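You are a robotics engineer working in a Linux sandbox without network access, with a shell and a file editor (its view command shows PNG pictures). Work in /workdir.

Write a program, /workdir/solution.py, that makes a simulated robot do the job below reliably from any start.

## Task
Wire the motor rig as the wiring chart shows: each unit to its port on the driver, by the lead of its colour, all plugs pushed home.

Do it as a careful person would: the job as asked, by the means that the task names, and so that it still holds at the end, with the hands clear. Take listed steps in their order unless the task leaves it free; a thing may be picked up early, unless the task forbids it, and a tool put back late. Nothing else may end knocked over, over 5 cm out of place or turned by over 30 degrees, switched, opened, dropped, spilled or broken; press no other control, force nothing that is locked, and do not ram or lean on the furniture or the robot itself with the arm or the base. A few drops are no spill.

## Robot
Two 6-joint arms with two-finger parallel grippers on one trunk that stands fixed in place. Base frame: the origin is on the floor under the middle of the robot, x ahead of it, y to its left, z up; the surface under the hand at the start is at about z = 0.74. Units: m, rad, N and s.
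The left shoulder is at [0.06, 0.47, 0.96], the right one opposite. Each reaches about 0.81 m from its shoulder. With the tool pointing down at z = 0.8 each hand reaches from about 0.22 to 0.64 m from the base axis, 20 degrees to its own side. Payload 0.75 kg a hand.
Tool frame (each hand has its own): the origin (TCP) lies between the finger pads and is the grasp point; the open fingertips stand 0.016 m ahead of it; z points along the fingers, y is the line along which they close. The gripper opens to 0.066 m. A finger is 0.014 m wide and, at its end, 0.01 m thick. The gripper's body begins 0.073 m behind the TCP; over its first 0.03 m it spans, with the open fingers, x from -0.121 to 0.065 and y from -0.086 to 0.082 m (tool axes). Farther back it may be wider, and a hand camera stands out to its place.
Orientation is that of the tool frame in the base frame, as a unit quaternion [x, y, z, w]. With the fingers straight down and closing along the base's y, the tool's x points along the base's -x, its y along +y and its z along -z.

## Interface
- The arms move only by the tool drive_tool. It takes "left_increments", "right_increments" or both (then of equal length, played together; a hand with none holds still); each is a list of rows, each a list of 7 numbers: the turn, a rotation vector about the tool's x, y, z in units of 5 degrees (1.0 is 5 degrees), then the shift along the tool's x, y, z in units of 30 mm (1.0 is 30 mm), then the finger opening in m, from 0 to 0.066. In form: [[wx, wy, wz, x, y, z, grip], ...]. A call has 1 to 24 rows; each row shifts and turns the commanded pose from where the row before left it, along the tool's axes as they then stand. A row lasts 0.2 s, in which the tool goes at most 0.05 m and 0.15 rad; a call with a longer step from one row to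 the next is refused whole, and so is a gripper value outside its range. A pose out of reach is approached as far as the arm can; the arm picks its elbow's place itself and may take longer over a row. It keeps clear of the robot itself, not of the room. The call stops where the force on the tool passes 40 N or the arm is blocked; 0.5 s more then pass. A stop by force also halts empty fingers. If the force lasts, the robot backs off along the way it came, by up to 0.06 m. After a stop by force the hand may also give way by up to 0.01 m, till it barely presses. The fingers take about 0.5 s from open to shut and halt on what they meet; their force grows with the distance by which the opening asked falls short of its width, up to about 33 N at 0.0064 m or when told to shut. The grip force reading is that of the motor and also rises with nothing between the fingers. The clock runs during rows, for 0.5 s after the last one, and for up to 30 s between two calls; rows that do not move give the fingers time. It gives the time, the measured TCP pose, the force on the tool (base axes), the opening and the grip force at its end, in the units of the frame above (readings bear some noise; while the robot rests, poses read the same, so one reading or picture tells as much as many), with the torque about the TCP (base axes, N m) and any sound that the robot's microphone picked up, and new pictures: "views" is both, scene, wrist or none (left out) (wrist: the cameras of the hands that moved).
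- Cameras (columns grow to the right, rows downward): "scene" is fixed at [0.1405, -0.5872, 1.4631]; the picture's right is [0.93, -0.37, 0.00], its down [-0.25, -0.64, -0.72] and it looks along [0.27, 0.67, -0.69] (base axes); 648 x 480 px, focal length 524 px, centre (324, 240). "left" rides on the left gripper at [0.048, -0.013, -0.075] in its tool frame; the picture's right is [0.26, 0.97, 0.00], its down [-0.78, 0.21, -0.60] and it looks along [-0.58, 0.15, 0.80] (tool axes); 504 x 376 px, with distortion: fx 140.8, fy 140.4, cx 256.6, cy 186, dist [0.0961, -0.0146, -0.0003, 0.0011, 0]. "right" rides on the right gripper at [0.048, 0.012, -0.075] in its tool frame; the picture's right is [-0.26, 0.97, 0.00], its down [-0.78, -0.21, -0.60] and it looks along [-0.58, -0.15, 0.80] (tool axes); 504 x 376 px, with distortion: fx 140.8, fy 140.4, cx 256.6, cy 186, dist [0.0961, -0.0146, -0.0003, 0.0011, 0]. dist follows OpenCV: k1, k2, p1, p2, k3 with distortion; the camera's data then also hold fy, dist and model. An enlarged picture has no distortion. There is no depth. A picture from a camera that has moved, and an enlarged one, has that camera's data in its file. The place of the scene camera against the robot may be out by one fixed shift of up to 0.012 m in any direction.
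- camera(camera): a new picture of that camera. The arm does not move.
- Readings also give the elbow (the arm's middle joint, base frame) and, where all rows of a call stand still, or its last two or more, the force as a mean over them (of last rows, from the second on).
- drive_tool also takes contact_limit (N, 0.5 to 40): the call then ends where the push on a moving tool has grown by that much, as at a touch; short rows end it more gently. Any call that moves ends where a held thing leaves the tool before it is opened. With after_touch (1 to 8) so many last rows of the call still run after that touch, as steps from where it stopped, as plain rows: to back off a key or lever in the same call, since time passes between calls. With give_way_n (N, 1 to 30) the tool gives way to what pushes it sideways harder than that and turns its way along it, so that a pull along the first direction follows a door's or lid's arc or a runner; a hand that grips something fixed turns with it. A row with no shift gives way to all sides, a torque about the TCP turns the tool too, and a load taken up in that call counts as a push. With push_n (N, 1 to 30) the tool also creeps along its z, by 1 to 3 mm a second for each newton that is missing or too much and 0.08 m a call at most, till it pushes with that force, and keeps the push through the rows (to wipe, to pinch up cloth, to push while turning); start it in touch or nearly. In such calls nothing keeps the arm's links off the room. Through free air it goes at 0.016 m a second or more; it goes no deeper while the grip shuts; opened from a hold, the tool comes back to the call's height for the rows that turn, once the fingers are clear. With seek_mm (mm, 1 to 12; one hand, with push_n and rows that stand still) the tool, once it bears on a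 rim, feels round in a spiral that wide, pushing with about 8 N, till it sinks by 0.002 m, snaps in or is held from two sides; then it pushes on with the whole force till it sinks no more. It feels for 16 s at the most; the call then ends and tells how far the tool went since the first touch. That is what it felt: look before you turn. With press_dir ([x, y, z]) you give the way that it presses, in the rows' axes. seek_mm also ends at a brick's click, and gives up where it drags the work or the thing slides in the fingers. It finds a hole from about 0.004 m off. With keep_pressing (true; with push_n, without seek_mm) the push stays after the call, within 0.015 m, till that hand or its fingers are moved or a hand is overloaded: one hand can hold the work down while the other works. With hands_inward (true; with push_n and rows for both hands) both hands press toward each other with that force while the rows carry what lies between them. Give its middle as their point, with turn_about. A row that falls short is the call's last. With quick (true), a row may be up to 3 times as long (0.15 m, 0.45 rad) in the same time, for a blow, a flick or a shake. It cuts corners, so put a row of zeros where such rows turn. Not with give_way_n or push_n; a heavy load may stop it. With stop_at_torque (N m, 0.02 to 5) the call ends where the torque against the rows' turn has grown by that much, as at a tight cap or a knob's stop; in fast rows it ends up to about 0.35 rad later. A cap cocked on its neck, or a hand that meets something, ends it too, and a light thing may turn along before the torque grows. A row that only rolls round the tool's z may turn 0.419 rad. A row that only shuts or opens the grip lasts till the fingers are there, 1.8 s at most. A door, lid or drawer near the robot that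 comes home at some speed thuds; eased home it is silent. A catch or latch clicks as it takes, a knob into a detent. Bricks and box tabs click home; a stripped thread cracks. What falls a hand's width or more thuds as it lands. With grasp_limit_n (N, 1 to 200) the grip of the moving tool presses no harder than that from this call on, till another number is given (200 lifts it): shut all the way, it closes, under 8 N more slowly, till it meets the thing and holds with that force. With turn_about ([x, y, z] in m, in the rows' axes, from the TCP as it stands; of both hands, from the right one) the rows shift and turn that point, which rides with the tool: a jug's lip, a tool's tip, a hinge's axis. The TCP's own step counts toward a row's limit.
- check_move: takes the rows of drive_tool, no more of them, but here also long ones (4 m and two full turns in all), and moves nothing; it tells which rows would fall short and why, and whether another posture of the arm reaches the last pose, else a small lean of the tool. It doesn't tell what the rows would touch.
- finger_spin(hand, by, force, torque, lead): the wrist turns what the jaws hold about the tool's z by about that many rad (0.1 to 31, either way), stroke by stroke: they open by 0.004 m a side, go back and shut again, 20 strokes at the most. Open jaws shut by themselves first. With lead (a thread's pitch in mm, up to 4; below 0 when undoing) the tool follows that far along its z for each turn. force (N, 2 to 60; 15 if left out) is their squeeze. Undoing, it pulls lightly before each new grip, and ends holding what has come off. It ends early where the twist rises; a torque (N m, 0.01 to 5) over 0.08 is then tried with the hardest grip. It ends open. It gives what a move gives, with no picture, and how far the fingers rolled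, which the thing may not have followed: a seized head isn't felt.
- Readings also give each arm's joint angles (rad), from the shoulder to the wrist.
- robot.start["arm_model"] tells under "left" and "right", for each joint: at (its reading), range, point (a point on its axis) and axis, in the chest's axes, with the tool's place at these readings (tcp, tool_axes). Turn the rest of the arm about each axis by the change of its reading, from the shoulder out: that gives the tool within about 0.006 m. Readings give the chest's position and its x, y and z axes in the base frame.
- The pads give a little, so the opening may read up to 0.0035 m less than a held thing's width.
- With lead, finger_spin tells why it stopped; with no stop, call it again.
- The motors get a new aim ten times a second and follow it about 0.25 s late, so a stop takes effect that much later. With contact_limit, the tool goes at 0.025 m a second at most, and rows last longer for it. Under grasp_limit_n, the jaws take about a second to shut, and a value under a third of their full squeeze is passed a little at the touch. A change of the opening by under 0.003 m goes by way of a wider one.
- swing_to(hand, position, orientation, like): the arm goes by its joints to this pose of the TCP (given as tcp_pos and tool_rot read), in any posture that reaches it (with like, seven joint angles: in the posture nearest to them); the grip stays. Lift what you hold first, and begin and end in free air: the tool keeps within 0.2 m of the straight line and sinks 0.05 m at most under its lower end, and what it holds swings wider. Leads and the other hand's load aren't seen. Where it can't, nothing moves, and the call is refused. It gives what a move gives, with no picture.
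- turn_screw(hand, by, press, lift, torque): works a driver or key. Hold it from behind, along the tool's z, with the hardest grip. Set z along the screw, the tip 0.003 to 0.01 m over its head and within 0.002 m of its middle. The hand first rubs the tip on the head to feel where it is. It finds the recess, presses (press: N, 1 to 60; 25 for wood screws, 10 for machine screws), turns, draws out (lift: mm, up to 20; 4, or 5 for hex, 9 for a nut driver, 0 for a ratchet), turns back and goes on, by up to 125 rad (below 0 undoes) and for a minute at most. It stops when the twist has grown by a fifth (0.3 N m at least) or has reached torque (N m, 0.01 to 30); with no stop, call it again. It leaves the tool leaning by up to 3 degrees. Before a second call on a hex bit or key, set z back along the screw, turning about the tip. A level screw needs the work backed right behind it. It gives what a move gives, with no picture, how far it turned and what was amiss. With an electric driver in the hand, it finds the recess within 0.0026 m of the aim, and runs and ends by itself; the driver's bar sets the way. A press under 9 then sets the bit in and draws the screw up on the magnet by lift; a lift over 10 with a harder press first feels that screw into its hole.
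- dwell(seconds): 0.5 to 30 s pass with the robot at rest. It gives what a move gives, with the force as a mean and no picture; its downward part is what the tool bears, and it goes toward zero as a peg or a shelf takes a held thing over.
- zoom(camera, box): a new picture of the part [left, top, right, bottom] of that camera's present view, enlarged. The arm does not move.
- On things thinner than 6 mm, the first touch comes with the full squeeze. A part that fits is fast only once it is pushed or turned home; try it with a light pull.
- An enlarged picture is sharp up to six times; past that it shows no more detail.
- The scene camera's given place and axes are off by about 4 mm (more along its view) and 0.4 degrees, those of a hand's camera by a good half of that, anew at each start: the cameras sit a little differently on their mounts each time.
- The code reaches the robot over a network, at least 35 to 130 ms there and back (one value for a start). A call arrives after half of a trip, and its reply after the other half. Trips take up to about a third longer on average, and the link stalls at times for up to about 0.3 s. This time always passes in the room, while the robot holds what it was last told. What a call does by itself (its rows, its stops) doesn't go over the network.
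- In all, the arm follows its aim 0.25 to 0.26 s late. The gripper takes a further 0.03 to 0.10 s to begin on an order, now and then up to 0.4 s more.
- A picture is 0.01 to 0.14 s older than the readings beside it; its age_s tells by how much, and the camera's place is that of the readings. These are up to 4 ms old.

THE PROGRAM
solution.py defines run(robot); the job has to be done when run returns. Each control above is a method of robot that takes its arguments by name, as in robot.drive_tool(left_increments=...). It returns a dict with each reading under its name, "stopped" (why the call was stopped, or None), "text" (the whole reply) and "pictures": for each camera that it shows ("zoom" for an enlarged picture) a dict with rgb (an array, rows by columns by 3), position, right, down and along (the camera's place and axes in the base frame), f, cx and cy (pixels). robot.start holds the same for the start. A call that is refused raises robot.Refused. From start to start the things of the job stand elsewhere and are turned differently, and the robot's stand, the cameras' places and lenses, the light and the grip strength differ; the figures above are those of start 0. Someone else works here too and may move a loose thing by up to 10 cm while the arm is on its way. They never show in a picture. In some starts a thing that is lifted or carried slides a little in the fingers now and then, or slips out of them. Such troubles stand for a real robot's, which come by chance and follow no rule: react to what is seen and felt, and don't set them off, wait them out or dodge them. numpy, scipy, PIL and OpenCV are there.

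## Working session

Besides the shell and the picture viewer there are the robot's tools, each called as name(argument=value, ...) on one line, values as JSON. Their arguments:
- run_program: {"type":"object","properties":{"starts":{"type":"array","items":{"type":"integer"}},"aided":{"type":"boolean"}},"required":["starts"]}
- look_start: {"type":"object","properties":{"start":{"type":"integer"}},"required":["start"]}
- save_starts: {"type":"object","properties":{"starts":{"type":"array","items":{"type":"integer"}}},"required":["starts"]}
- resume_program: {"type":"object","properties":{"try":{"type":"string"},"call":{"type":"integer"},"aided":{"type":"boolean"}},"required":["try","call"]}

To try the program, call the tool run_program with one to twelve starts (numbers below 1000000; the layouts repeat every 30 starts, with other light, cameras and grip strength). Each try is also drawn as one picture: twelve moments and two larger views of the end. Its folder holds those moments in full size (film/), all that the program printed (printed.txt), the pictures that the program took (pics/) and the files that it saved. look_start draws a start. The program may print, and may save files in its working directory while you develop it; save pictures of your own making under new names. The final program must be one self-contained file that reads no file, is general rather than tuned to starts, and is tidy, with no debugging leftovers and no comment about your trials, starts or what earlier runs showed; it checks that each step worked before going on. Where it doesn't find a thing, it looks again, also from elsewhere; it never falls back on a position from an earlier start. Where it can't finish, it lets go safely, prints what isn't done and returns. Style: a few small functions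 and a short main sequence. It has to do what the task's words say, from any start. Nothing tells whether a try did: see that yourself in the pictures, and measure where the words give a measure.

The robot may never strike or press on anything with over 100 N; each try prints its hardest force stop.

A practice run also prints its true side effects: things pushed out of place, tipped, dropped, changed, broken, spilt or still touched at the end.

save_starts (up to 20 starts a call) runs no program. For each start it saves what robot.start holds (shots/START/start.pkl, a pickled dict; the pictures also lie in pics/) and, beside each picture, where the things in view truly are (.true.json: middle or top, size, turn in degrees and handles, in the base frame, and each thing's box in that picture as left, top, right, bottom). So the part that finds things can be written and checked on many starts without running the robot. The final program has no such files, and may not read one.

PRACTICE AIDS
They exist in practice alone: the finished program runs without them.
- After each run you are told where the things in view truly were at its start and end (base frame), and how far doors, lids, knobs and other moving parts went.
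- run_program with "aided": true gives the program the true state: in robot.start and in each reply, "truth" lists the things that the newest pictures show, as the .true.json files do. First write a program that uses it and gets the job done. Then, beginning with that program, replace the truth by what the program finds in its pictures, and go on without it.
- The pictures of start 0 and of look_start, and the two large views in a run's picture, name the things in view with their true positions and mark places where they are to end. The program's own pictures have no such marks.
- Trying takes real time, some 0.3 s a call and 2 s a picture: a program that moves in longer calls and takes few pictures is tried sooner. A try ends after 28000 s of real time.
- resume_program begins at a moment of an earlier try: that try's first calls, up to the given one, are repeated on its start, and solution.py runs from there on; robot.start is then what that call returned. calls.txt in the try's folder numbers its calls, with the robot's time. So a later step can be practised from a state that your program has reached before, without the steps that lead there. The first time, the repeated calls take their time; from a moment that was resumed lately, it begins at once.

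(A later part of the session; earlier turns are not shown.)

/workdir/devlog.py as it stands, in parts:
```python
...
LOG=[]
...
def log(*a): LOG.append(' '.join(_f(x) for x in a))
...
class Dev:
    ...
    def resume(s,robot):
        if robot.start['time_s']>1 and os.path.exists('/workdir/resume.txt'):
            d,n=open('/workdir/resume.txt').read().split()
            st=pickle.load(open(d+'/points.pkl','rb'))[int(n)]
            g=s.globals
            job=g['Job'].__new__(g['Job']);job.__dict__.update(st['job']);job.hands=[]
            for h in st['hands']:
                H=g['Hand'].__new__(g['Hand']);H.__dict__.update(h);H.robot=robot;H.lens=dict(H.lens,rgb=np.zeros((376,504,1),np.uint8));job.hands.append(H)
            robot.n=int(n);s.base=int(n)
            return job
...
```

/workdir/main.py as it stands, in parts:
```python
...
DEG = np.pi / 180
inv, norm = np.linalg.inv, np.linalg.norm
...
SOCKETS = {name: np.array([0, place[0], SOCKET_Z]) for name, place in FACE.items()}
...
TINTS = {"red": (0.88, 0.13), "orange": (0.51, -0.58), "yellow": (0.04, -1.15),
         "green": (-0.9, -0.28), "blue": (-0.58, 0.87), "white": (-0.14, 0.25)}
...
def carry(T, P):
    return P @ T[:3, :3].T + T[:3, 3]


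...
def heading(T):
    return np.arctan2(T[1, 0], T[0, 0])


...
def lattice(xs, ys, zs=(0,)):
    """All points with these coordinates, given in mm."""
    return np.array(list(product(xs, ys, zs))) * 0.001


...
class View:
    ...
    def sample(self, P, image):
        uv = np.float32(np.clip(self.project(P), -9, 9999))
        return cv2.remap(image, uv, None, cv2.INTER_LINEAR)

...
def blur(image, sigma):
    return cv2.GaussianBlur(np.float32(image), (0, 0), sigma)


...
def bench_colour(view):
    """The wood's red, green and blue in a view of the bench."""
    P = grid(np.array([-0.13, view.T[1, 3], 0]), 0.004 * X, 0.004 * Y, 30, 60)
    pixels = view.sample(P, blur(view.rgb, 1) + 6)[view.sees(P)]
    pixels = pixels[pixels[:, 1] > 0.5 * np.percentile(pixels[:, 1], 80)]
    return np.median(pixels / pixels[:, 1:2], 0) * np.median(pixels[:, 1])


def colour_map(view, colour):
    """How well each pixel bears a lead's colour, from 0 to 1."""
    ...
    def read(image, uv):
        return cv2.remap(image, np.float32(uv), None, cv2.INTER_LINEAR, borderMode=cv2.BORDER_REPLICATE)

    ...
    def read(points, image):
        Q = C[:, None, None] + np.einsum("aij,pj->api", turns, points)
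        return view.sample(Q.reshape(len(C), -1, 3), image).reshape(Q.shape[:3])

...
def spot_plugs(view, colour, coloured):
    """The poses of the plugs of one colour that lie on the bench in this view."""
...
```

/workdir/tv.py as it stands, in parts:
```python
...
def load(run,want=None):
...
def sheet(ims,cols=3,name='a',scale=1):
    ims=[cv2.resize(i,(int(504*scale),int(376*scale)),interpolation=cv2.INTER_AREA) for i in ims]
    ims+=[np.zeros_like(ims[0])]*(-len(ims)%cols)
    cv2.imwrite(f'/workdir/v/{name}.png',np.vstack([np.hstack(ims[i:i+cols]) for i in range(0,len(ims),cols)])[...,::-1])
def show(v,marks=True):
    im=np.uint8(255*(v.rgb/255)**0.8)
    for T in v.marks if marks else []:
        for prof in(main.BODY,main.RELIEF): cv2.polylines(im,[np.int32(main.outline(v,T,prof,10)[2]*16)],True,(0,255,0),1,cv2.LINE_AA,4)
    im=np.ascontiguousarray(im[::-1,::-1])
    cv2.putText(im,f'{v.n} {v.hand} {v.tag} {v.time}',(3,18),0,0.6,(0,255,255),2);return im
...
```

```bash
cd /workdir && cat > t1.py <<'E'
from tv import *
ims=[]
for r,f in (('016_start2',lambda d:d['tag']=='pick' and (103<d['n']<112 or 144<d['n']<150 or 364<d['n']<371)),('016_start3',lambda d:d['tag']=='pick' and 256<d['n']<264),('016_start5',lambda d:d['tag']=='pick' and (554<d['n']<570 or 592<d['n']<599 or 353<d['n']<380)),('016_start1',lambda d:d['tag'] in('pick','in_hand') and 132<d['n']<146),('016_start4',lambda d:d['tag'] in('pick','in_hand') and 391<d['n']<404)):
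    ims+=[show(v) for v in load(r,f).values()]
sheet(ims,4,scale=0.8)
E
python3 t1.py
```

```text
(no output)
```

View /workdir/v/a.png

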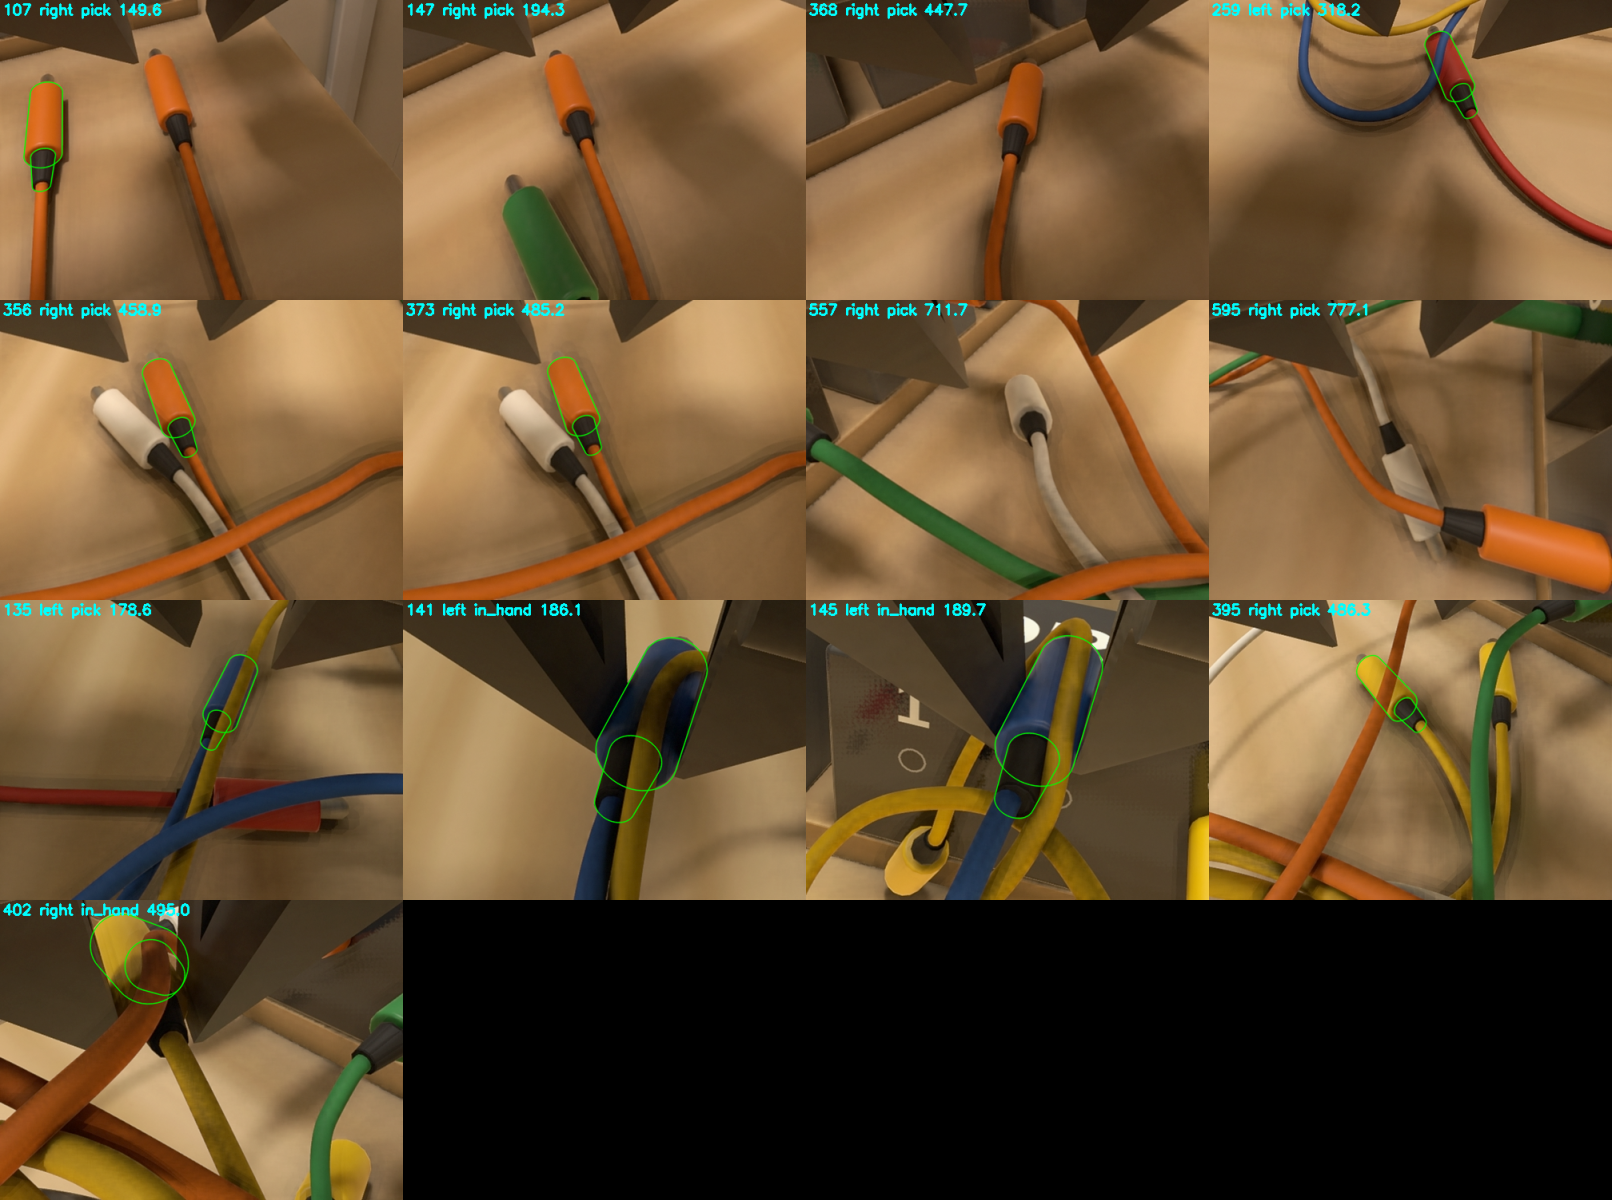

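```bash
cd /workdir && python3 sm.py 016_start0 all; python3 tv.py 016_start0 "tag=='survey' and n<470" 4 0.8; awk '/== call 144/,/== call 150/' runs/016_start2/log.txt | cut -c1-200
```

```text
##### 016_start0 ['== end call 584 real 1361 cpu 108'] [ 0.5147  0.0114  0.7419 -0.0085]
29 -0.3 r orange (-129,-275,15) t25 w0 c0 ->WRIST L-1.1,-0.2 SWRIST:-13.2
64 -4.9 r orange (-112,-233,-100) t31 w0 c0 ->5 L0.2,-0.1 S5:-13.5
98 -0.6 l red (-105,206,-7) t25 w0 c0 ->BATTERY L-0.1,0.3 SBATTERY:-13.2
132 -5.2 l red (-106,163,-44) t19 w0 c0 ->1 L-1.3,0.8 L-0.8,0.3 S1:-13.2
171 -0.5 r green (-182,-154,-6) t25 w0 c0 ->LAMP !stopped in row 1 (right hand): the force on the tool passed it !the right arm was stopped lay [-100.0, -160.0, 7.0] yaw 0.0
189 0.6 l yellow (-98,-17,-20) t25 w0 c0 ->BASE L-1.0,1.2 L-1.3,1.1 SBASE:-13.3
229 -4.9 l yellow (-112,-36,-77) t31 w0 c0.01 ->3 L1.5,-0.7 L0.0,-0.6 S3:-13.6
268 1 r green (-102,-162,20) t25 w-0 c0.01 ->LAMP L0.6,-0.9 SLAMP:-13.2
302 -3.5 r green (-162,-100,79) t25 w-0 c0 ->6 L-0.5,0.4 S6:-13.6
336 2.6 l white (-71,103,-18) t31 w0 c0.11 ->4 L0.5,0.2 !S4:-13.3/0.68/0.94
371 2.4 l blue (-55,278,29) t25 w-0 c0.03 ->ELBOW L1.0,-1.0 L-0.0,-0.8 SELBOW:-13.5
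410 -4.3 l blue (-73,317,29) t25 w-0 c0.1 ->2 L0.3,-0.8 S2:-13.6
== call 144 t 190 real 298 cpu 35 wired BASE 3 WRIST
  turns [('red', -1.0), ('red', -0.4), ('orange', -4.0), ('green', -0.6), ('green', -1.2), ('blue', 3.3), ('white', 2.9)]
PLAN -2.9 right orange [-47.7, -269.0, 6.3] yaw -19.3 pitch 1.1 tilt 31 twist -0 crowd 0 -> 5
    move r [88.3, 25.2, -107.2] to [-93.7, -252.9, 87.3] left [0.3, 2.0, -2.1] [-0.2, -0.3, -0.2] F [-3.0, -2.2, 1.8]
    move r [14.9, -3.1, -27.8] to [-79.1, -258.0, 61.6] left [0.7, -0.0, -3.4] [-0.4, 0.0, 0.1] F [-3.9, -2.2, 1.9]
    look 147 pick 527
    spot green [-88.2, -237.1, 6.3] yaw -4.3 pitch 0.6 0.73 0.73
SETBACK the orange plug is not where it was
    move r [0.0, 0.0, 55.0] to [-79.9, -258.0, 120.0] left [-1.3, -1.2, 2.9] [0.2, 0.2, 0.0] F [-1.0, -1.1, -2.0]
    move r [-101.4, -1.2, 72.9] to [-180.0, -258.0, 190.0] left [-3.0, 1.1, -1.5] [-0.3, 0.1, -0.0] F [2.6, 3.5, -1.6]
    look 150 survey 220
    register 2 [0, 2, 0] 5 moved [-0.1, 0.0, -0.0] [-0.0, 0.0, 0.0] chi 0.2
    spot orange [-47.4, -269.0, 6.3] yaw -19.2 pitch 1.2 0.86 0.92
    spot green [-88.6, -236.7, 6.3] yaw -4.8 pitch -1.7 0.51 0.93
    spot green [-87.7, -193.4, 6.4] yaw -0.1 pitch -1.9 0.66 0.93
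== call 150 t 197.8 real 306 cpu 36 wired BASE 3 WRIST
```

View /workdir/v/a.png

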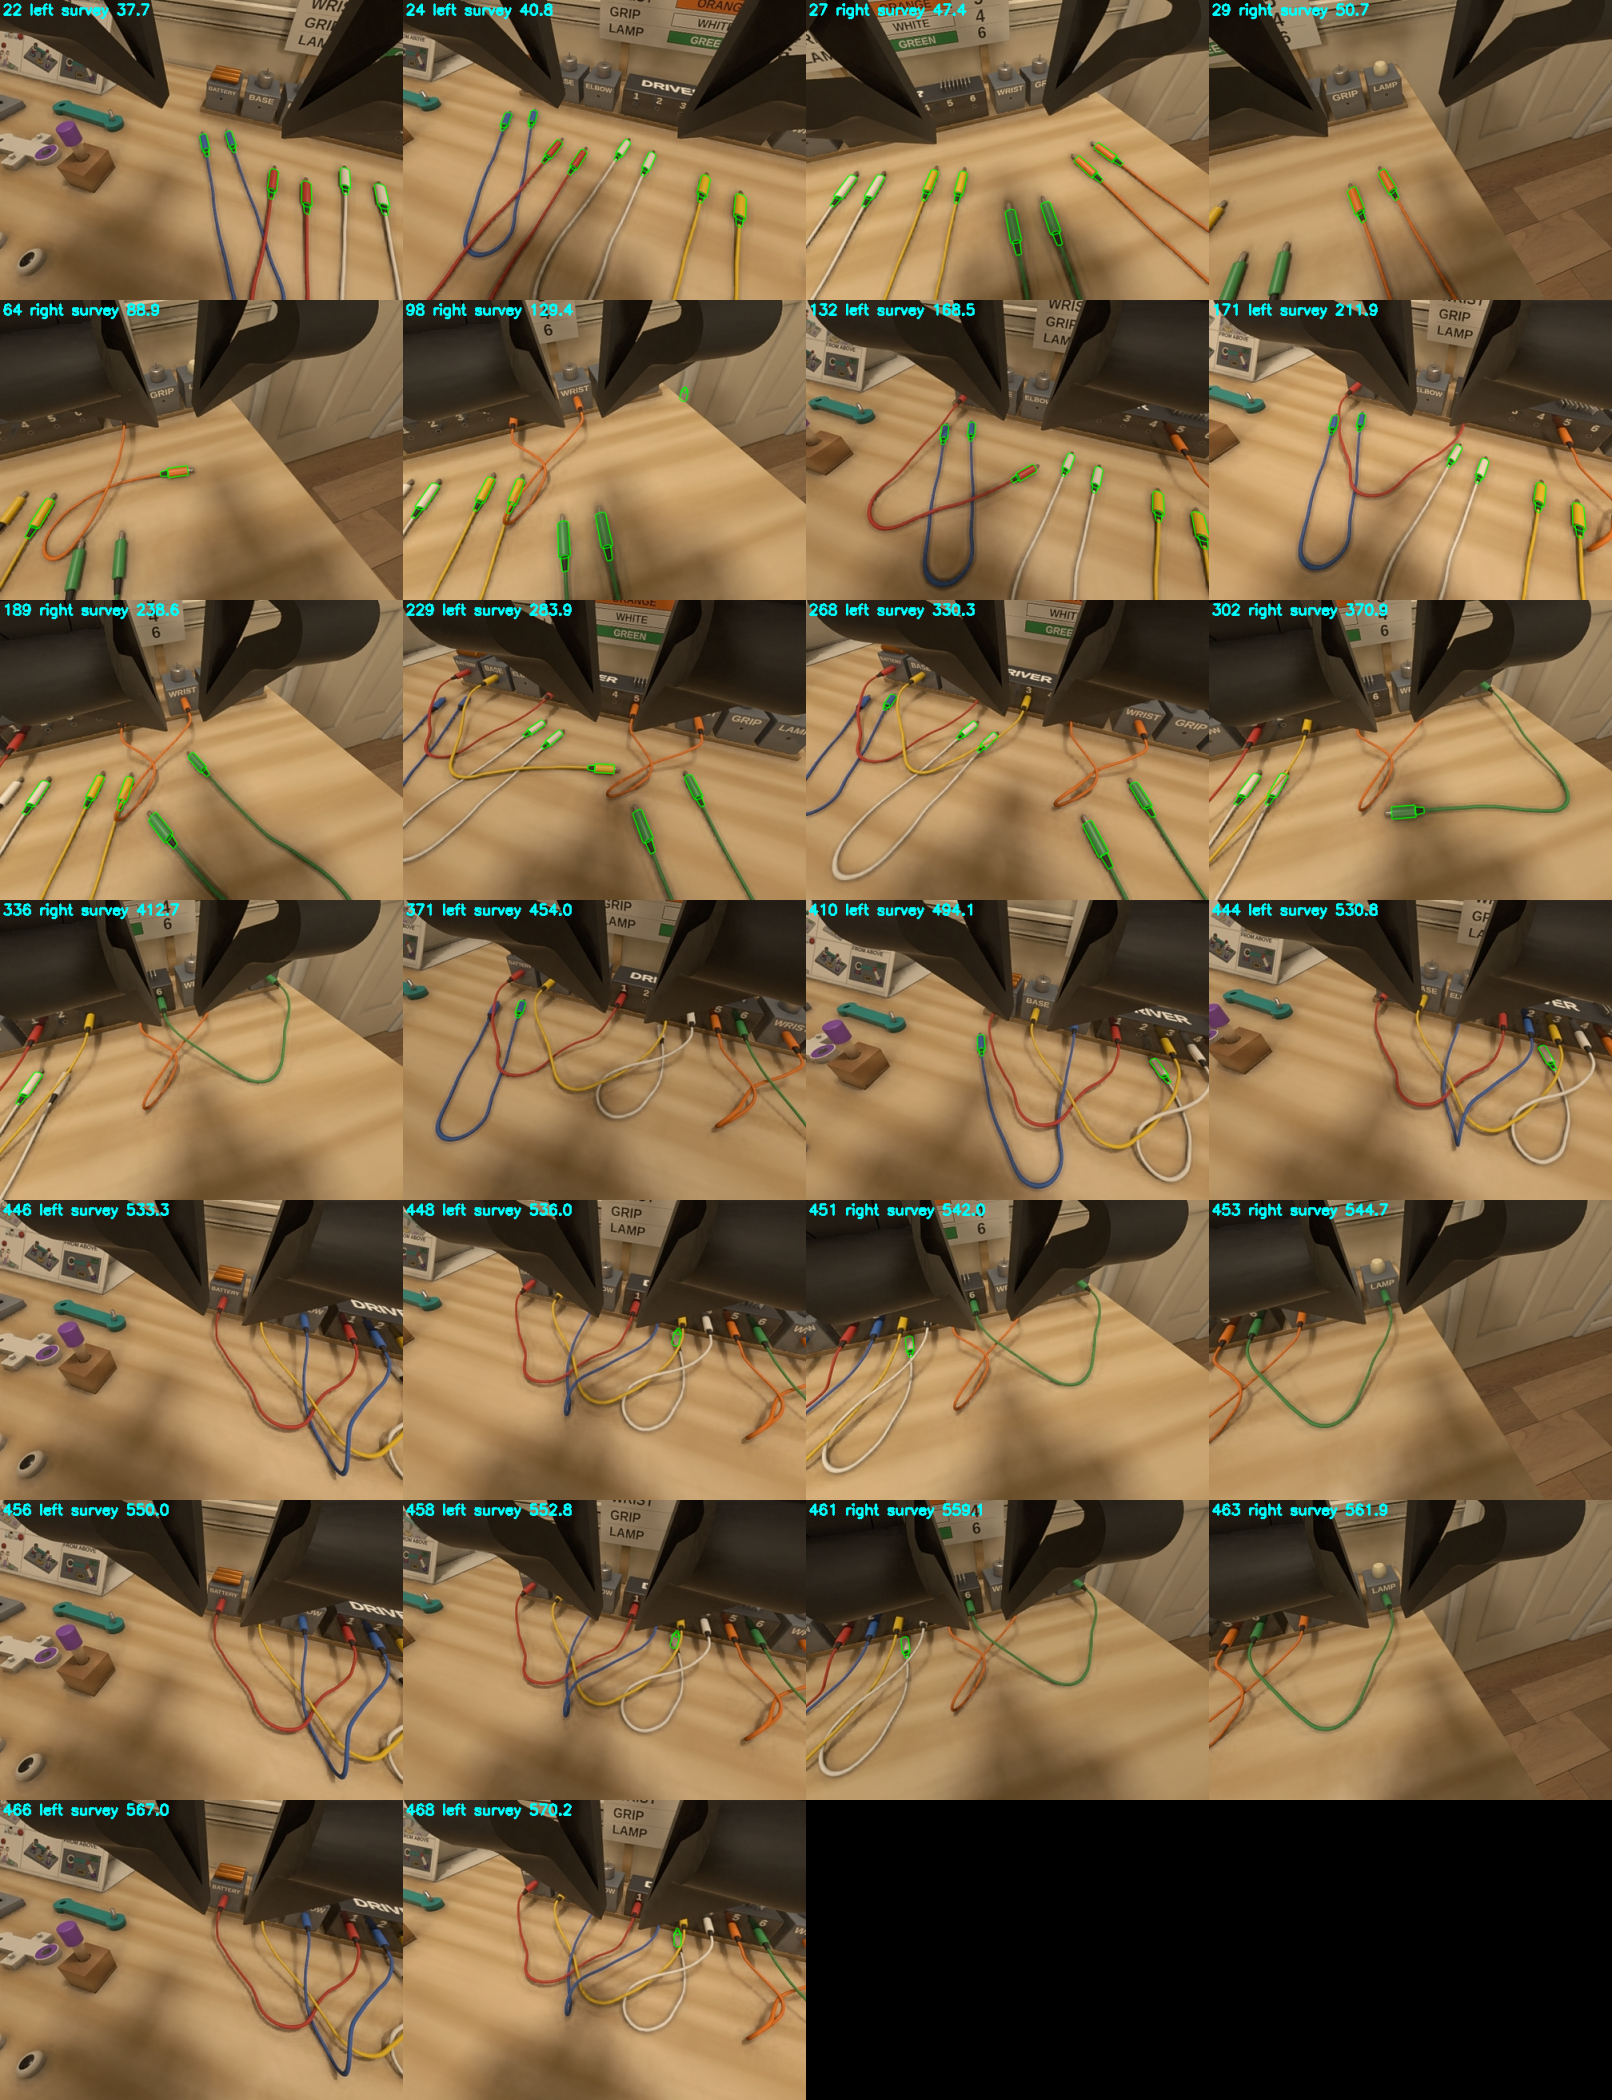

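```bash
cd /workdir && cat > t1.py <<'E'
from tv import *
from main import *
import devlog
ims=[]
for r,ns,c in (('016_start2',(107,147,368),'orange'),('016_start3',(259,262),'red'),('016_start5',(557,),'white')):
    for v in load(r,lambda d:d['n'] in ns).values():
        m=colour_map(v,c);ims+=[show(v),np.uint8(255*m[::-1,::-1,None].repeat(3,2))]
        print(v.n,v.wood.round(), bench_colour(v).round())
        devlog.LOG.clear();spot_plugs(v,c,m);print(devlog.LOG)
sheet(ims,4,scale=0.8)
E
python3 t1.py; awk '/== call 256/,/== call 270/' runs/016_start3/log.txt | cut -c1-150 | head -30
```

```text
107 [153. 112.  72.] [120.  85.  53.]
['    spot orange [-46.8, -277.7, 5.8] yaw -1.1 pitch 0.3 0.97 0.53']
147 [180. 133.  85.] [161. 115.  71.]
[]
368 [179. 132.  84.] [129.  91.  56.]
[]
259 [177. 132.  84.] [171. 124.  78.]
['    spot red [-161.0, 98.5, 5.9] yaw 22.3 pitch 0.1 0.84 0.53']
262 [184. 137.  87.] [184. 137.  87.]
['    spot red [-159.1, 99.2, 6.1] yaw -157.7 pitch -0.5 0.63 0.43']
557 [158. 120.  76.] [171. 125.  77.]
['    spot white [-41.7, -163.5, 7.8] yaw -50.2 pitch -6.0 0.45 0.63']
== call 256 t 314.4 real 537 cpu 47 wired GRIP 4 ELBOW 2 BASE 3 1
  turns [('red', -4.8), ('orange', 1.5), ('orange', 1.0), ('green', 0.5)]
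PLAN -4.8 left red [-175.3, 100.4, 5.8] yaw -8.2 pitch 0.1 tilt 25 twist 0 crowd 0.1 -> BATTERY
    move l [-35.0, 7.6, -100.2] to [-215.0, 106.2, 91.8] left [-2.9, -1.9, -2.4] [0.2, 0.3, -0.3] F [0.0, -0.9, 2.1]
    move l [9.6, -3.7, -29.6] to [-202.5, 104.4, 64.7] left [-2.4, -0.9, -1.1] [0.2, 0.4, 0.3] F [-1.8, 3.5, 1.3]
    look 259 pick 479
    spot red [-161.0, 98.5, 5.9] yaw 22.3 pitch 0.1 0.84 0.53
SETBACK the red plug is not where it was
    move l [0.0, 0.0, 54.2] to [-200.1, 105.3, 120.0] left [-0.7, 1.0, -0.5] [0.3, 0.2, -0.2] F [-0.1, 0.0, -2.3]
    move l [19.4, -2.4, 69.5] to [-180.0, 101.9, 190.0] left [1.6, 0.3, -2.3] [0.2, 0.2, 0.1] F [-0.3, -0.7, -3.7]
    look 262 survey 224
    register 3 [0, 3, 0] 5 moved [0.1, 0.0, 0.1] [0.0, -0.0, -0.1] chi 0.4
    spot red [-159.1, 99.2, 6.1] yaw -157.7 pitch -0.5 0.63 0.43
== call 262 t 321 real 546 cpu 48 wired GRIP 4 ELBOW 2 BASE 3 1
  turns [('orange', 1.5), ('orange', 1.0), ('green', 0.5)]
PLAN 0.5 right green [-172.9, -151.4, 6.5] yaw -21.6 pitch -2.6 tilt 25 twist 0 crowd 0.04 -> LAMP
    move l [21.5, 216.8, 77.6] to [-160.0, 318.5, 270.0] left [-0.4, 3.0, -3.1] [0.6, 0.6, -0.4] F [0.7, -1.8, -3.3]
    move r [-49.1, 224.5, -181.9] to [-210.2, -136.6, 92.5] left [-1.0, -0.3, -1.4] [0.0, 0.0, -0.1] F [-0.9, -3.7, 1.0]
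    move r [10.8, -5.0, -28.6] to [-198.4, -141.3, 65.3] left [-0.7, 0.1, -1.3] [0.1, -0.2, 0.3] F [-0.2, 0.5, 1.7]
    look 266 pick 499
    spot green [-173.6, -150.8, 6.0] yaw -22.5 pitch 0.3 0.99 1
    spot green [-152.4, -113.4, 6.6] yaw -24.0 pitch -2.8 0.74 0.51
    move r [10.1, -3.6, -28.1] to [-187.6, -144.9, 38.5] left [-0.4, 1.5, -0.3] [0.2, 0.2, -0.2] F [-0.9, -1.1, 2.0]
    move r [5.1, -0.7, -13.0] to [-182.1, -147.2, 25.8] left [0.6, -1.1, -0.9] [0.2, 0.1, -0.2] F [-1.4, -3.6, 2.8]
    move r [5.3, -3.1, -11.8] to [-177.4, -149.1, 15.0] left [0.5, 0.7, -0.5] [-0.2, 0.1, -0.2] F [-2.6, 1.1, 9.0]
  shut 0.011
    move r [-33.3, 13.8, 77.0] to [-211.6, -137.2, 92.2] left [-2.3, -0.3, 1.0] [-0.2, 0.1, -0.1] F [0.3, -0.1, -3.5]
    look 272 in_hand 707
  in hand 0.011 [-1.1, -0.4, 11.0] [0.1, 22.6] 0.9
    move r [165.0, -172.7, 12.7] to [-44.2, -309.6, 103.8] left [2.5, 1.3, 1.2] [-0.5, -0.7, 0.3] F [-2.6, -1.9, 0.4]
```

View /workdir/v/a.png

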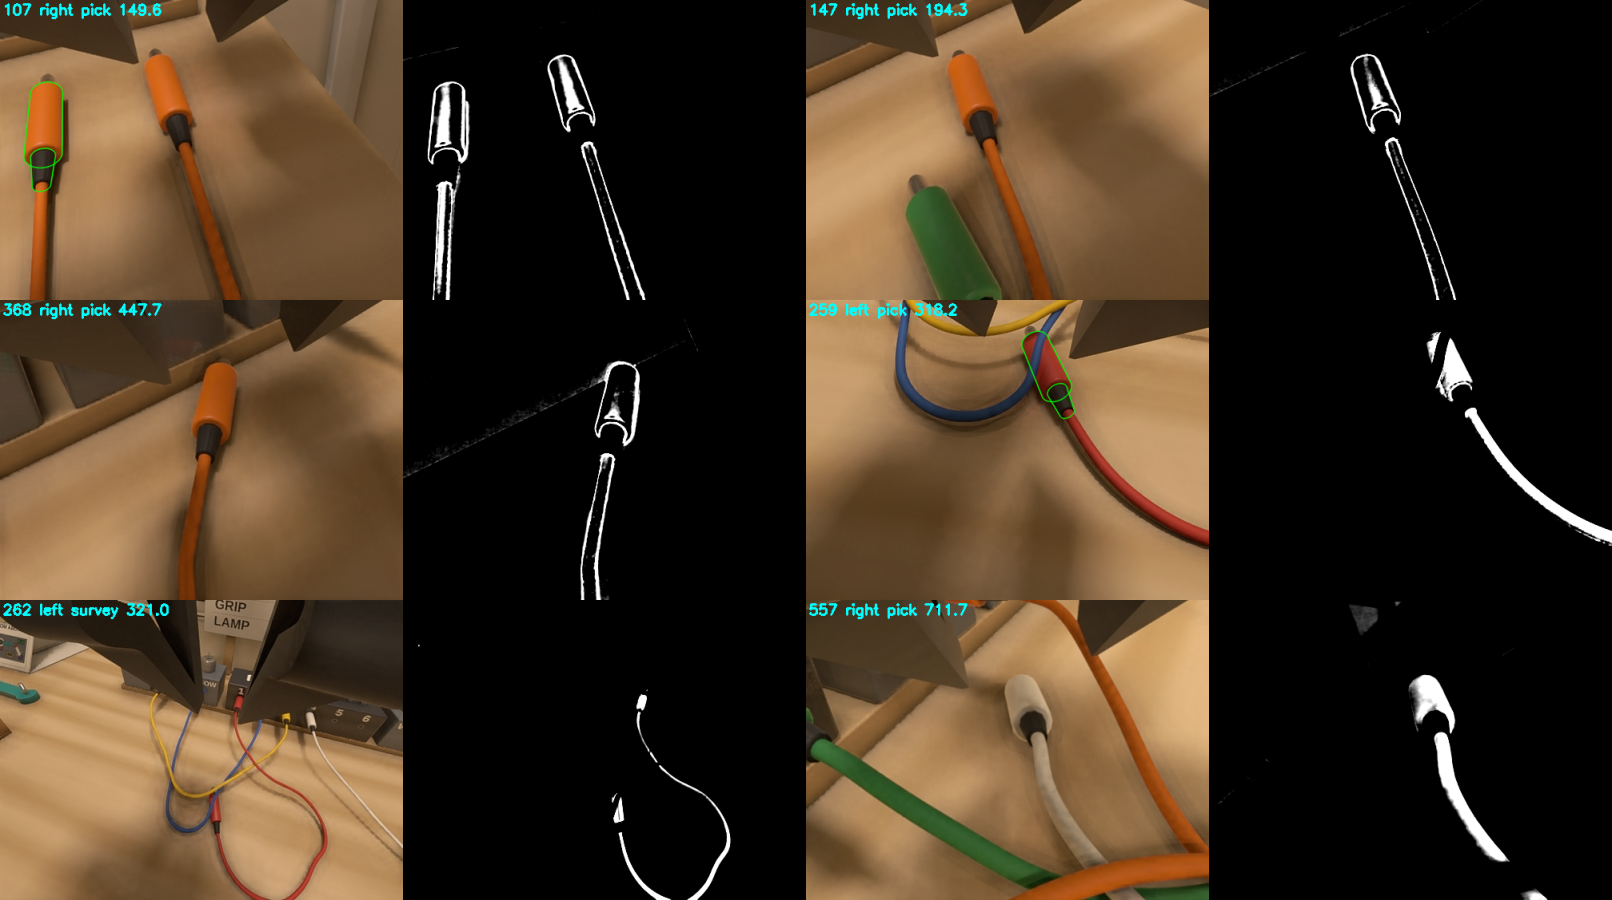

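```bash
cd /workdir && cat > t_tw.py <<'E'
import pickle,glob,sys,numpy as np
from main import *
for d in sorted(glob.glob(f'runs/{sys.argv[1]}_*')):
    P=pickle.load(open(d+'/points.pkl','rb'));ks=sorted(P)
    for a,b in zip(ks,ks[1:]):
        A,B=P[a]['job'],P[b]['job']
        new=[n for n in B['wired'] if n not in A['wired']]
        if not new: continue
        c=A['wanted'][new[0]]
        if sum(A['wanted'][n]==c for n in B['wired'])!=1: continue
        f=lambda T:'(%4.0f,%4.0f,%4.0f)'%(T[0,3]*1e3,T[1,3]*1e3,heading(T)/DEG)
        L=open(d+'/log.txt').read().split(f'== call {a} ')[1].split('PLAN')[1].split('\n')[0]
        p=np.array(eval(L[L.index('['):L.index(']')+1]))/1e3
        ps=sorted(A['loose'][c],key=lambda T:norm(T[:3,3]-p))
        print(d[-1],a,c.ljust(6),' '.join(map(f,ps)).ljust(34),'->',new[0].ljust(7),'%4.0f'%(SOCKETS[new[0]][1]*1e3),' twin',' '.join(map(f,B['loose'][c])))
E
python3 t_tw.py 016 | sort -k3,3
cat > t_col.py <<'E'
from tv import *
from main import *
im=np.full((900,900,3),255,np.uint8)
col={'red':(255,0,0),'orange':(255,128,0),'yellow':(200,200,0),'green':(0,160,0),'blue':(0,0,255),'white':(128,128,128)}
def put(ab,c):
    u=np.int32(450+ab[:,0]*220);w=np.int32(400-ab[:,1]*220);ok=(u>=0)&(u<900)&(w>=0)&(w<900);im[w[ok],u[ok]]=c
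for s in range(6):
  for v in load(f'016_start{s}',lambda d:d['tag'] in('pick','survey')).values():
    light=(blur(v.rgb,0.7)+6)/v.wood;ab=np.log(light[...,::2]/light[...,1:2])
    put(ab[::12,::12].reshape(-1,2),(230,200,230))
for s in range(6):
  for v in load(f'016_start{s}',lambda d:d['tag'] in('pick','survey')).values():
    light=(blur(v.rgb,0.7)+6)/v.wood;ab=np.float32(np.log(light[...,::2]/light[...,1:2]))
    for T in v.marks:
        q=v.sample(carry(T,lattice(range(-8,11,3),(-3,-1.5,0,1.5,3)))[None],ab)[0]
        c=min(TINTS,key=lambda c:norm(np.median(q,0)-TINTS[c]));put(q,col[c])
for c,t in TINTS.items(): cv2.circle(im,(int(450+t[0]*220),int(400-t[1]*220)),5,(0,0,0),1)
cv2.line(im,(450,0),(450,900),(0,0,0));cv2.line(im,(0,400),(900,400),(0,0,0))
cv2.imwrite('v/a.png',im[...,::-1])
E
python3 t_col.py
```

```text
0 371 blue   ( -55, 278,  29)                   -> ELBOW    170  twin ( -73, 317,  29)
1 98 blue   ( -87, 298,  21) ( -90, 246, -12)  -> ELBOW    170  twin ( -74, 227,  76)
2 298 blue   ( -82, 304,  21) (-100, 346,  23)  -> 2         60  twin ( -96, 336,  74)
3 93 blue   (-133, 219,  -5) (-137, 174,  -5)  -> ELBOW    170  twin ( -83, 122, -14)
4 307 blue   ( -94, 280, -27) ( -74, 320, -31)  -> ELBOW    170  twin ( -71, 317,  36)
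5 195 blue   ( -99, 306,  57) ( -85, 177, -37)  -> ELBOW    170  twin ( -38, 123, -31)
0 268 green  (-102,-161,  20) (-166, -98,  34)  -> LAMP    -310  twin (-162,-100,  79)
1 153 green  ( -50,-203,  18) ( -66,-161,  18)  -> LAMP    -310  twin ( -66,-161,  33)
2 231 green  ( -89,-236,  -3) ( -88,-193,   0)  -> LAMP    -310  twin ( -81,-190,  27)
3 262 green  (-173,-151, -22)                   -> LAMP    -310  twin (-151,-109,  59)
4 29 green  ( -67,-117,   9) ( -75, -73,   9)  -> LAMP    -310  twin ( -74, -77,  58)
5 262 green  (-129,-214, -26) (-110,-175, -27)  -> LAMP    -310  twin ( -98,-175,  47)
0 29 orange (-129,-275,  15) (-140,-232,  15)  -> WRIST   -170  twin (-112,-233,-100)
2 110 orange ( -50,-321,  -1) ( -49,-278,  -0)  -> WRIST   -170  twin ( -48,-269, -19)
3 331 orange (-169,-269,  30) (-188,-230,  31)  -> WRIST   -170  twin (-171,-206,-133)
4 237 orange (-178,-302, -34) (-154,-266, -32)  -> WRIST   -170  twin (-145,-266, -71)
5 318 orange (-141,-318,   5) (-141,-274,   2)  -> WRIST   -170  twin (-108,-257, -67)
0 98 red    (-105, 206,  -7) (-110, 163,  -8)  -> BATTERY  310  twin (-106, 163, -44)
1 222 red    ( -67, 187,   0)                   -> BATTERY  310  twin 
2 156 red    ( -68, 125, -19) ( -55, 150,   4)  -> 1        100  twin ( -30, 167,  27)
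3 223 red    (-181,  58,  -8) (-176, 100,  -9)  -> 1        100  twin (-175, 100,  -8)
4 170 red    ( -86, 200, -12) ( -94, 157, -11)  -> BATTERY  310  twin ( -92, 156, -47)
5 94 red    ( -75, 172,  -7) ( -76, 127,   1)  -> BATTERY  310  twin ( -76, 126, -28)
0 336 white  ( -71, 103, -18)                   -> 4        -20  twin 
1 257 white  (-140,  -1, -24) (-127,  34, -19)  -> GRIP    -240  twin (-119,  23,  78)
2 377 white  ( -84,  70, -76) (-126,  45, -63)  -> 4        -20  twin (-125,  26, -61)
3 29 white  ( -51,  38,  18) ( -65,  80,  18)  -> GRIP    -240  twin ( -74,  47,  74)
4 104 white  (-120,  41,   9) (-139,  90,  13)  -> GRIP    -240  twin (-155,  -6,  77)
5 29 white  ( -71,  30,   5) ( -75,  74,   4)  -> GRIP    -240  twin ( -80,  41,  76)
0 189 yellow ( -98, -17, -20) (-112, -59, -19)  -> BASE     240  twin (-112, -36, -77)
1 29 yellow ( -94,-107, -23) ( -77, -66, -23)  -> 3         20  twin ( -73, -58, -33)
2 29 yellow ( -84, -34,  24) ( -66, -74,  25)  -> BASE     240  twin ( -74, -35, -69)
3 159 yellow (-119, -13,  17) (-105, -53,  18)  -> BASE     240  twin (-102, -31, -76)
4 411 yellow ( -86, -38,  30)                   -> 3         20  twin ( -17,-113, 160)
5 160 yellow ( -60, -97, -16)                   -> BASE     240  twin 
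```

View /workdir/v/a.png

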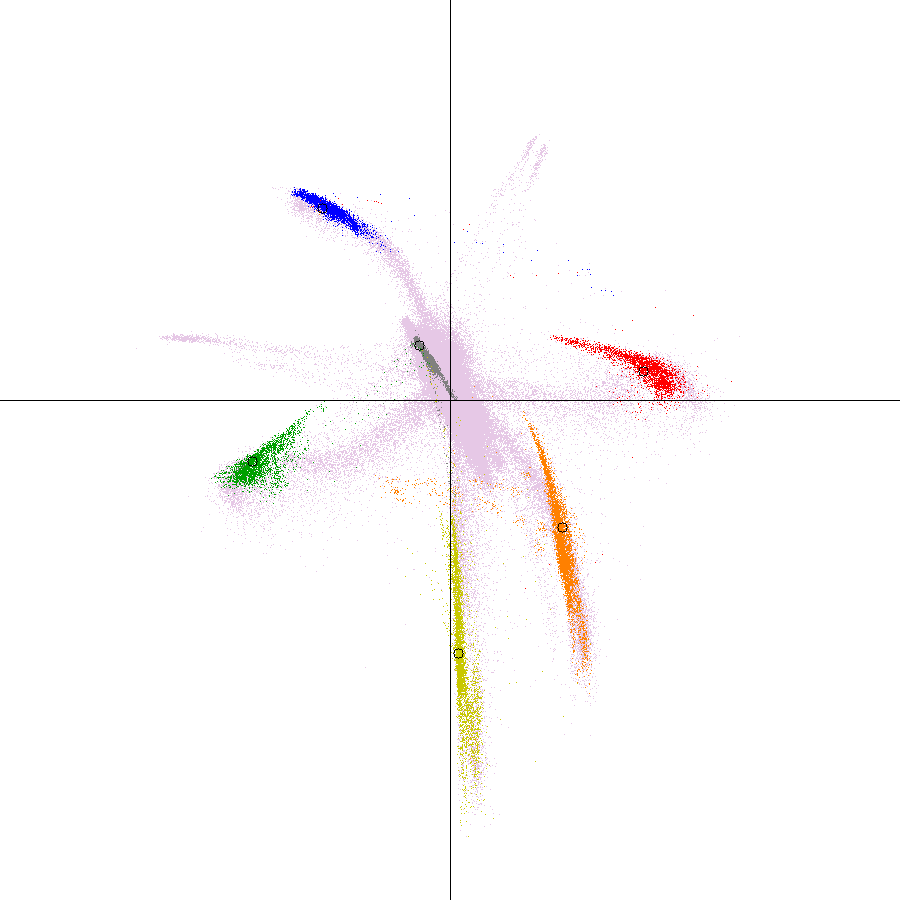

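```bash
cd /workdir && awk '/== call 171/,/== call 189/' runs/016_start0/log.txt | cut -c1-190 | head -16; awk '/== call 353/,/== call 370/' runs/016_start5/log.txt | cut -c1-190 | head -14;  awk '/== call 301/,/== call 318/' runs/016_start5/log.txt | grep -v spot | cut -c1-190 | head -16; python3 tv.py 016_start5 "tag in('survey','in_hand','pick') and 290<n<470" 5 0.65
```

```text
== call 171 t 211.9 real 327 cpu 35 wired WRIST 5 BATTERY 1
  turns [('yellow', 0.6), ('yellow', 0.7), ('green', -0.5), ('green', -0.5), ('blue', 1.6), ('blue', 2.1), ('white', -0.4), ('white', -1.6)]
PLAN -0.5 right green [-181.5, -154.5, 6.0] yaw -5.7 pitch -0.5 tilt 25 twist 0 crowd 0 -> LAMP
    move l [21.5, 191.1, 77.6] to [-160.0, 322.5, 270.0] left [0.8, -2.0, -1.8] [0.5, 0.0, -0.1] F [-0.6, 0.2, -3.2]
    move r [-60.9, 210.7, -181.2] to [-221.5, -150.6, 92.0] left [-1.3, 3.6, 1.8] [0.3, 0.0, -0.2] F [-0.9, -4.3, 1.8]
    move r [11.3, 2.3, -25.4] to [-208.9, -151.8, 64.8] left [-1.4, 2.2, 2.7] [0.3, 0.4, -0.4] F [-2.4, -3.7, 1.6]
    look 175 pick 497
    spot green [-176.2, -110.9, 6.1] yaw -5.3 pitch 0.7 0.95 1
    spot green [-180.2, -154.5, 6.1] yaw -5.0 pitch 0.5 0.99 1
    move r [12.2, 0.9, -23.5] to [-195.3, -153.1, 38.6] left [-1.7, 1.2, -0.2] [0.2, 0.2, 0.2] F [-1.9, -3.0, 2.6]
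    move r [4.2, 0.7, -12.9] to [-189.4, -153.7, 25.9] left [-0.8, -0.8, -0.5] [-0.2, 0.0, -0.2] F [-1.6, -2.6, 2.3]
    move r [4.2, -1.3, -11.3] to [-184.3, -154.1, 15.1] left [-0.2, -1.3, -2.5] [-0.3, 0.3, 0.2] F [-5.5, -6.7, 8.6]
    move r [-0.2, -1.3, -5.0] to [-184.3, -154.1, 12.6] left [-0.6, -1.7, -4.9] [-0.3, 0.3, -0.1] F [-5.7, -4.4, 11.7]
STOPPED stopped in row 1 (right hand): the force on the tool passed its limit at 40 N (the readings are from after the stop); the commanded pose is now the measured one [1.0, 1.0, 1.4]
SETBACK the right arm was stopped
  lay aside [-100.0, -160.0, 7.0] yaw 0.0 pitch 0.0
== call 353 t 453.7 real 885 cpu 58 wired GRIP 4 BATTERY 1 BASE ELBOW 3 LAMP WRIST
  turns [('orange', -3.0)]
PLAN -2.5 right orange [-107.8, -256.6, 6.3] yaw -66.7 pitch 1.1 tilt 25 twist -0 crowd 0.25 -> 5
    move r [56.0, 55.7, -99.9] to [-123.7, -219.8, 92.3] left [-0.6, 0.7, -0.2] [0.1, 0.1, -0.5] F [-3.7, -4.9, 0.4]
    move r [4.5, -10.9, -27.4] to [-118.7, -231.4, 65.1] left [-2.2, 0.7, -1.2] [-0.1, 0.1, -0.3] F [1.3, 2.0, 2.1]
    look 356 pick 491
    spot orange [-107.8, -256.6, 5.9] yaw -64.1 pitch 0.2 0.96 0.74
    move r [2.1, -10.7, -27.9] to [-114.4, -242.9, 38.5] left [-0.9, -0.9, -0.6] [-0.1, 0.1, 0.3] F [1.5, 2.2, 1.8]
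    move r [1.7, -6.3, -13.3] to [-111.8, -248.2, 25.8] left [0.8, -2.5, -1.3] [-0.3, 0.1, -0.4] F [-0.4, 2.3, 5.4]
    move r [3.0, -7.1, -12.2] to [-109.6, -252.8, 14.9] left [-1.0, -10.1, -11.2] [-1.2, 1.4, -0.6] F [-5.5, 7.2, 21.4]
    move r [-1.0, -10.1, -14.2] to [-109.6, -252.8, 11.9] left [-1.6, -10.1, -14.1] [-1.2, 1.4, -0.9] F [-6.5, 2.1, 28.0]
STOPPED stopped in row 1 (right hand): the force on the tool passed its limit at 40 N (the readings are from after the stop); the commanded pose is now the measured one [-0.2, -1.9, 3.0]
SETBACK the right arm was stopped
  lay aside [-160.0, -280.0, 7.0] yaw 0.0 pitch 0.0
== call 301 t 387.4 real 699 cpu 52 wired GRIP 4 BATTERY 1 BASE ELBOW 3 LAMP
  turns [('orange', 0.4), ('orange', 1.0), ('green', -4.3)]
PLAN -3.5 right green [-98.2, -175.0, 6.3] yaw 47.2 pitch 1.3 tilt 19 twist -0 crowd 0.14 -> 6
    move r [58.4, -21.9, -95.1] to [-119.3, -197.7, 96.3] left [-0.5, -1.7, -0.2] [-0.1, 0.5, -0.1] F [1.1, 1.6, 2.5]
    move r [6.1, 5.5, -28.6] to [-112.7, -190.5, 67.9] left [-0.8, -0.3, -0.2] [-0.0, 0.2, -0.2] F [-3.2, -3.8, 1.9]
    look 304 pick 467
    move r [6.5, 8.4, -27.9] to [-105.3, -181.9, 40.3] left [-0.5, -1.3, -0.9] [0.2, -0.0, -0.2] F [-3.1, -4.8, 2.3]
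    move r [2.8, 1.9, -14.1] to [-102.1, -178.7, 27.0] left [-0.8, -1.0, -0.4] [-0.2, 0.1, -0.1] F [-3.2, -2.8, 3.1]
    move r [2.0, 1.7, -11.8] to [-99.2, -176.0, 15.7] left [-0.3, 1.0, 0.4] [0.1, 0.2, 0.1] F [-5.3, -5.6, 4.7]
  shut 0.0112
    move r [-20.4, -19.3, 80.2] to [-119.2, -195.3, 95.4] left [-0.9, 1.0, 2.9] [-0.0, -0.1, -0.0] F [4.4, 4.2, -3.5]
    look 310 in_hand 669
  in hand 0.0112 [-4.2, -1.9, 18.1] [1.8, 3.3] 0.71
SETBACK the green plug does not go into socket 6
  lay aside [-160.0, -180.0, 7.0] yaw 1.8 pitch 0.0
    TEXT heard: pop
```

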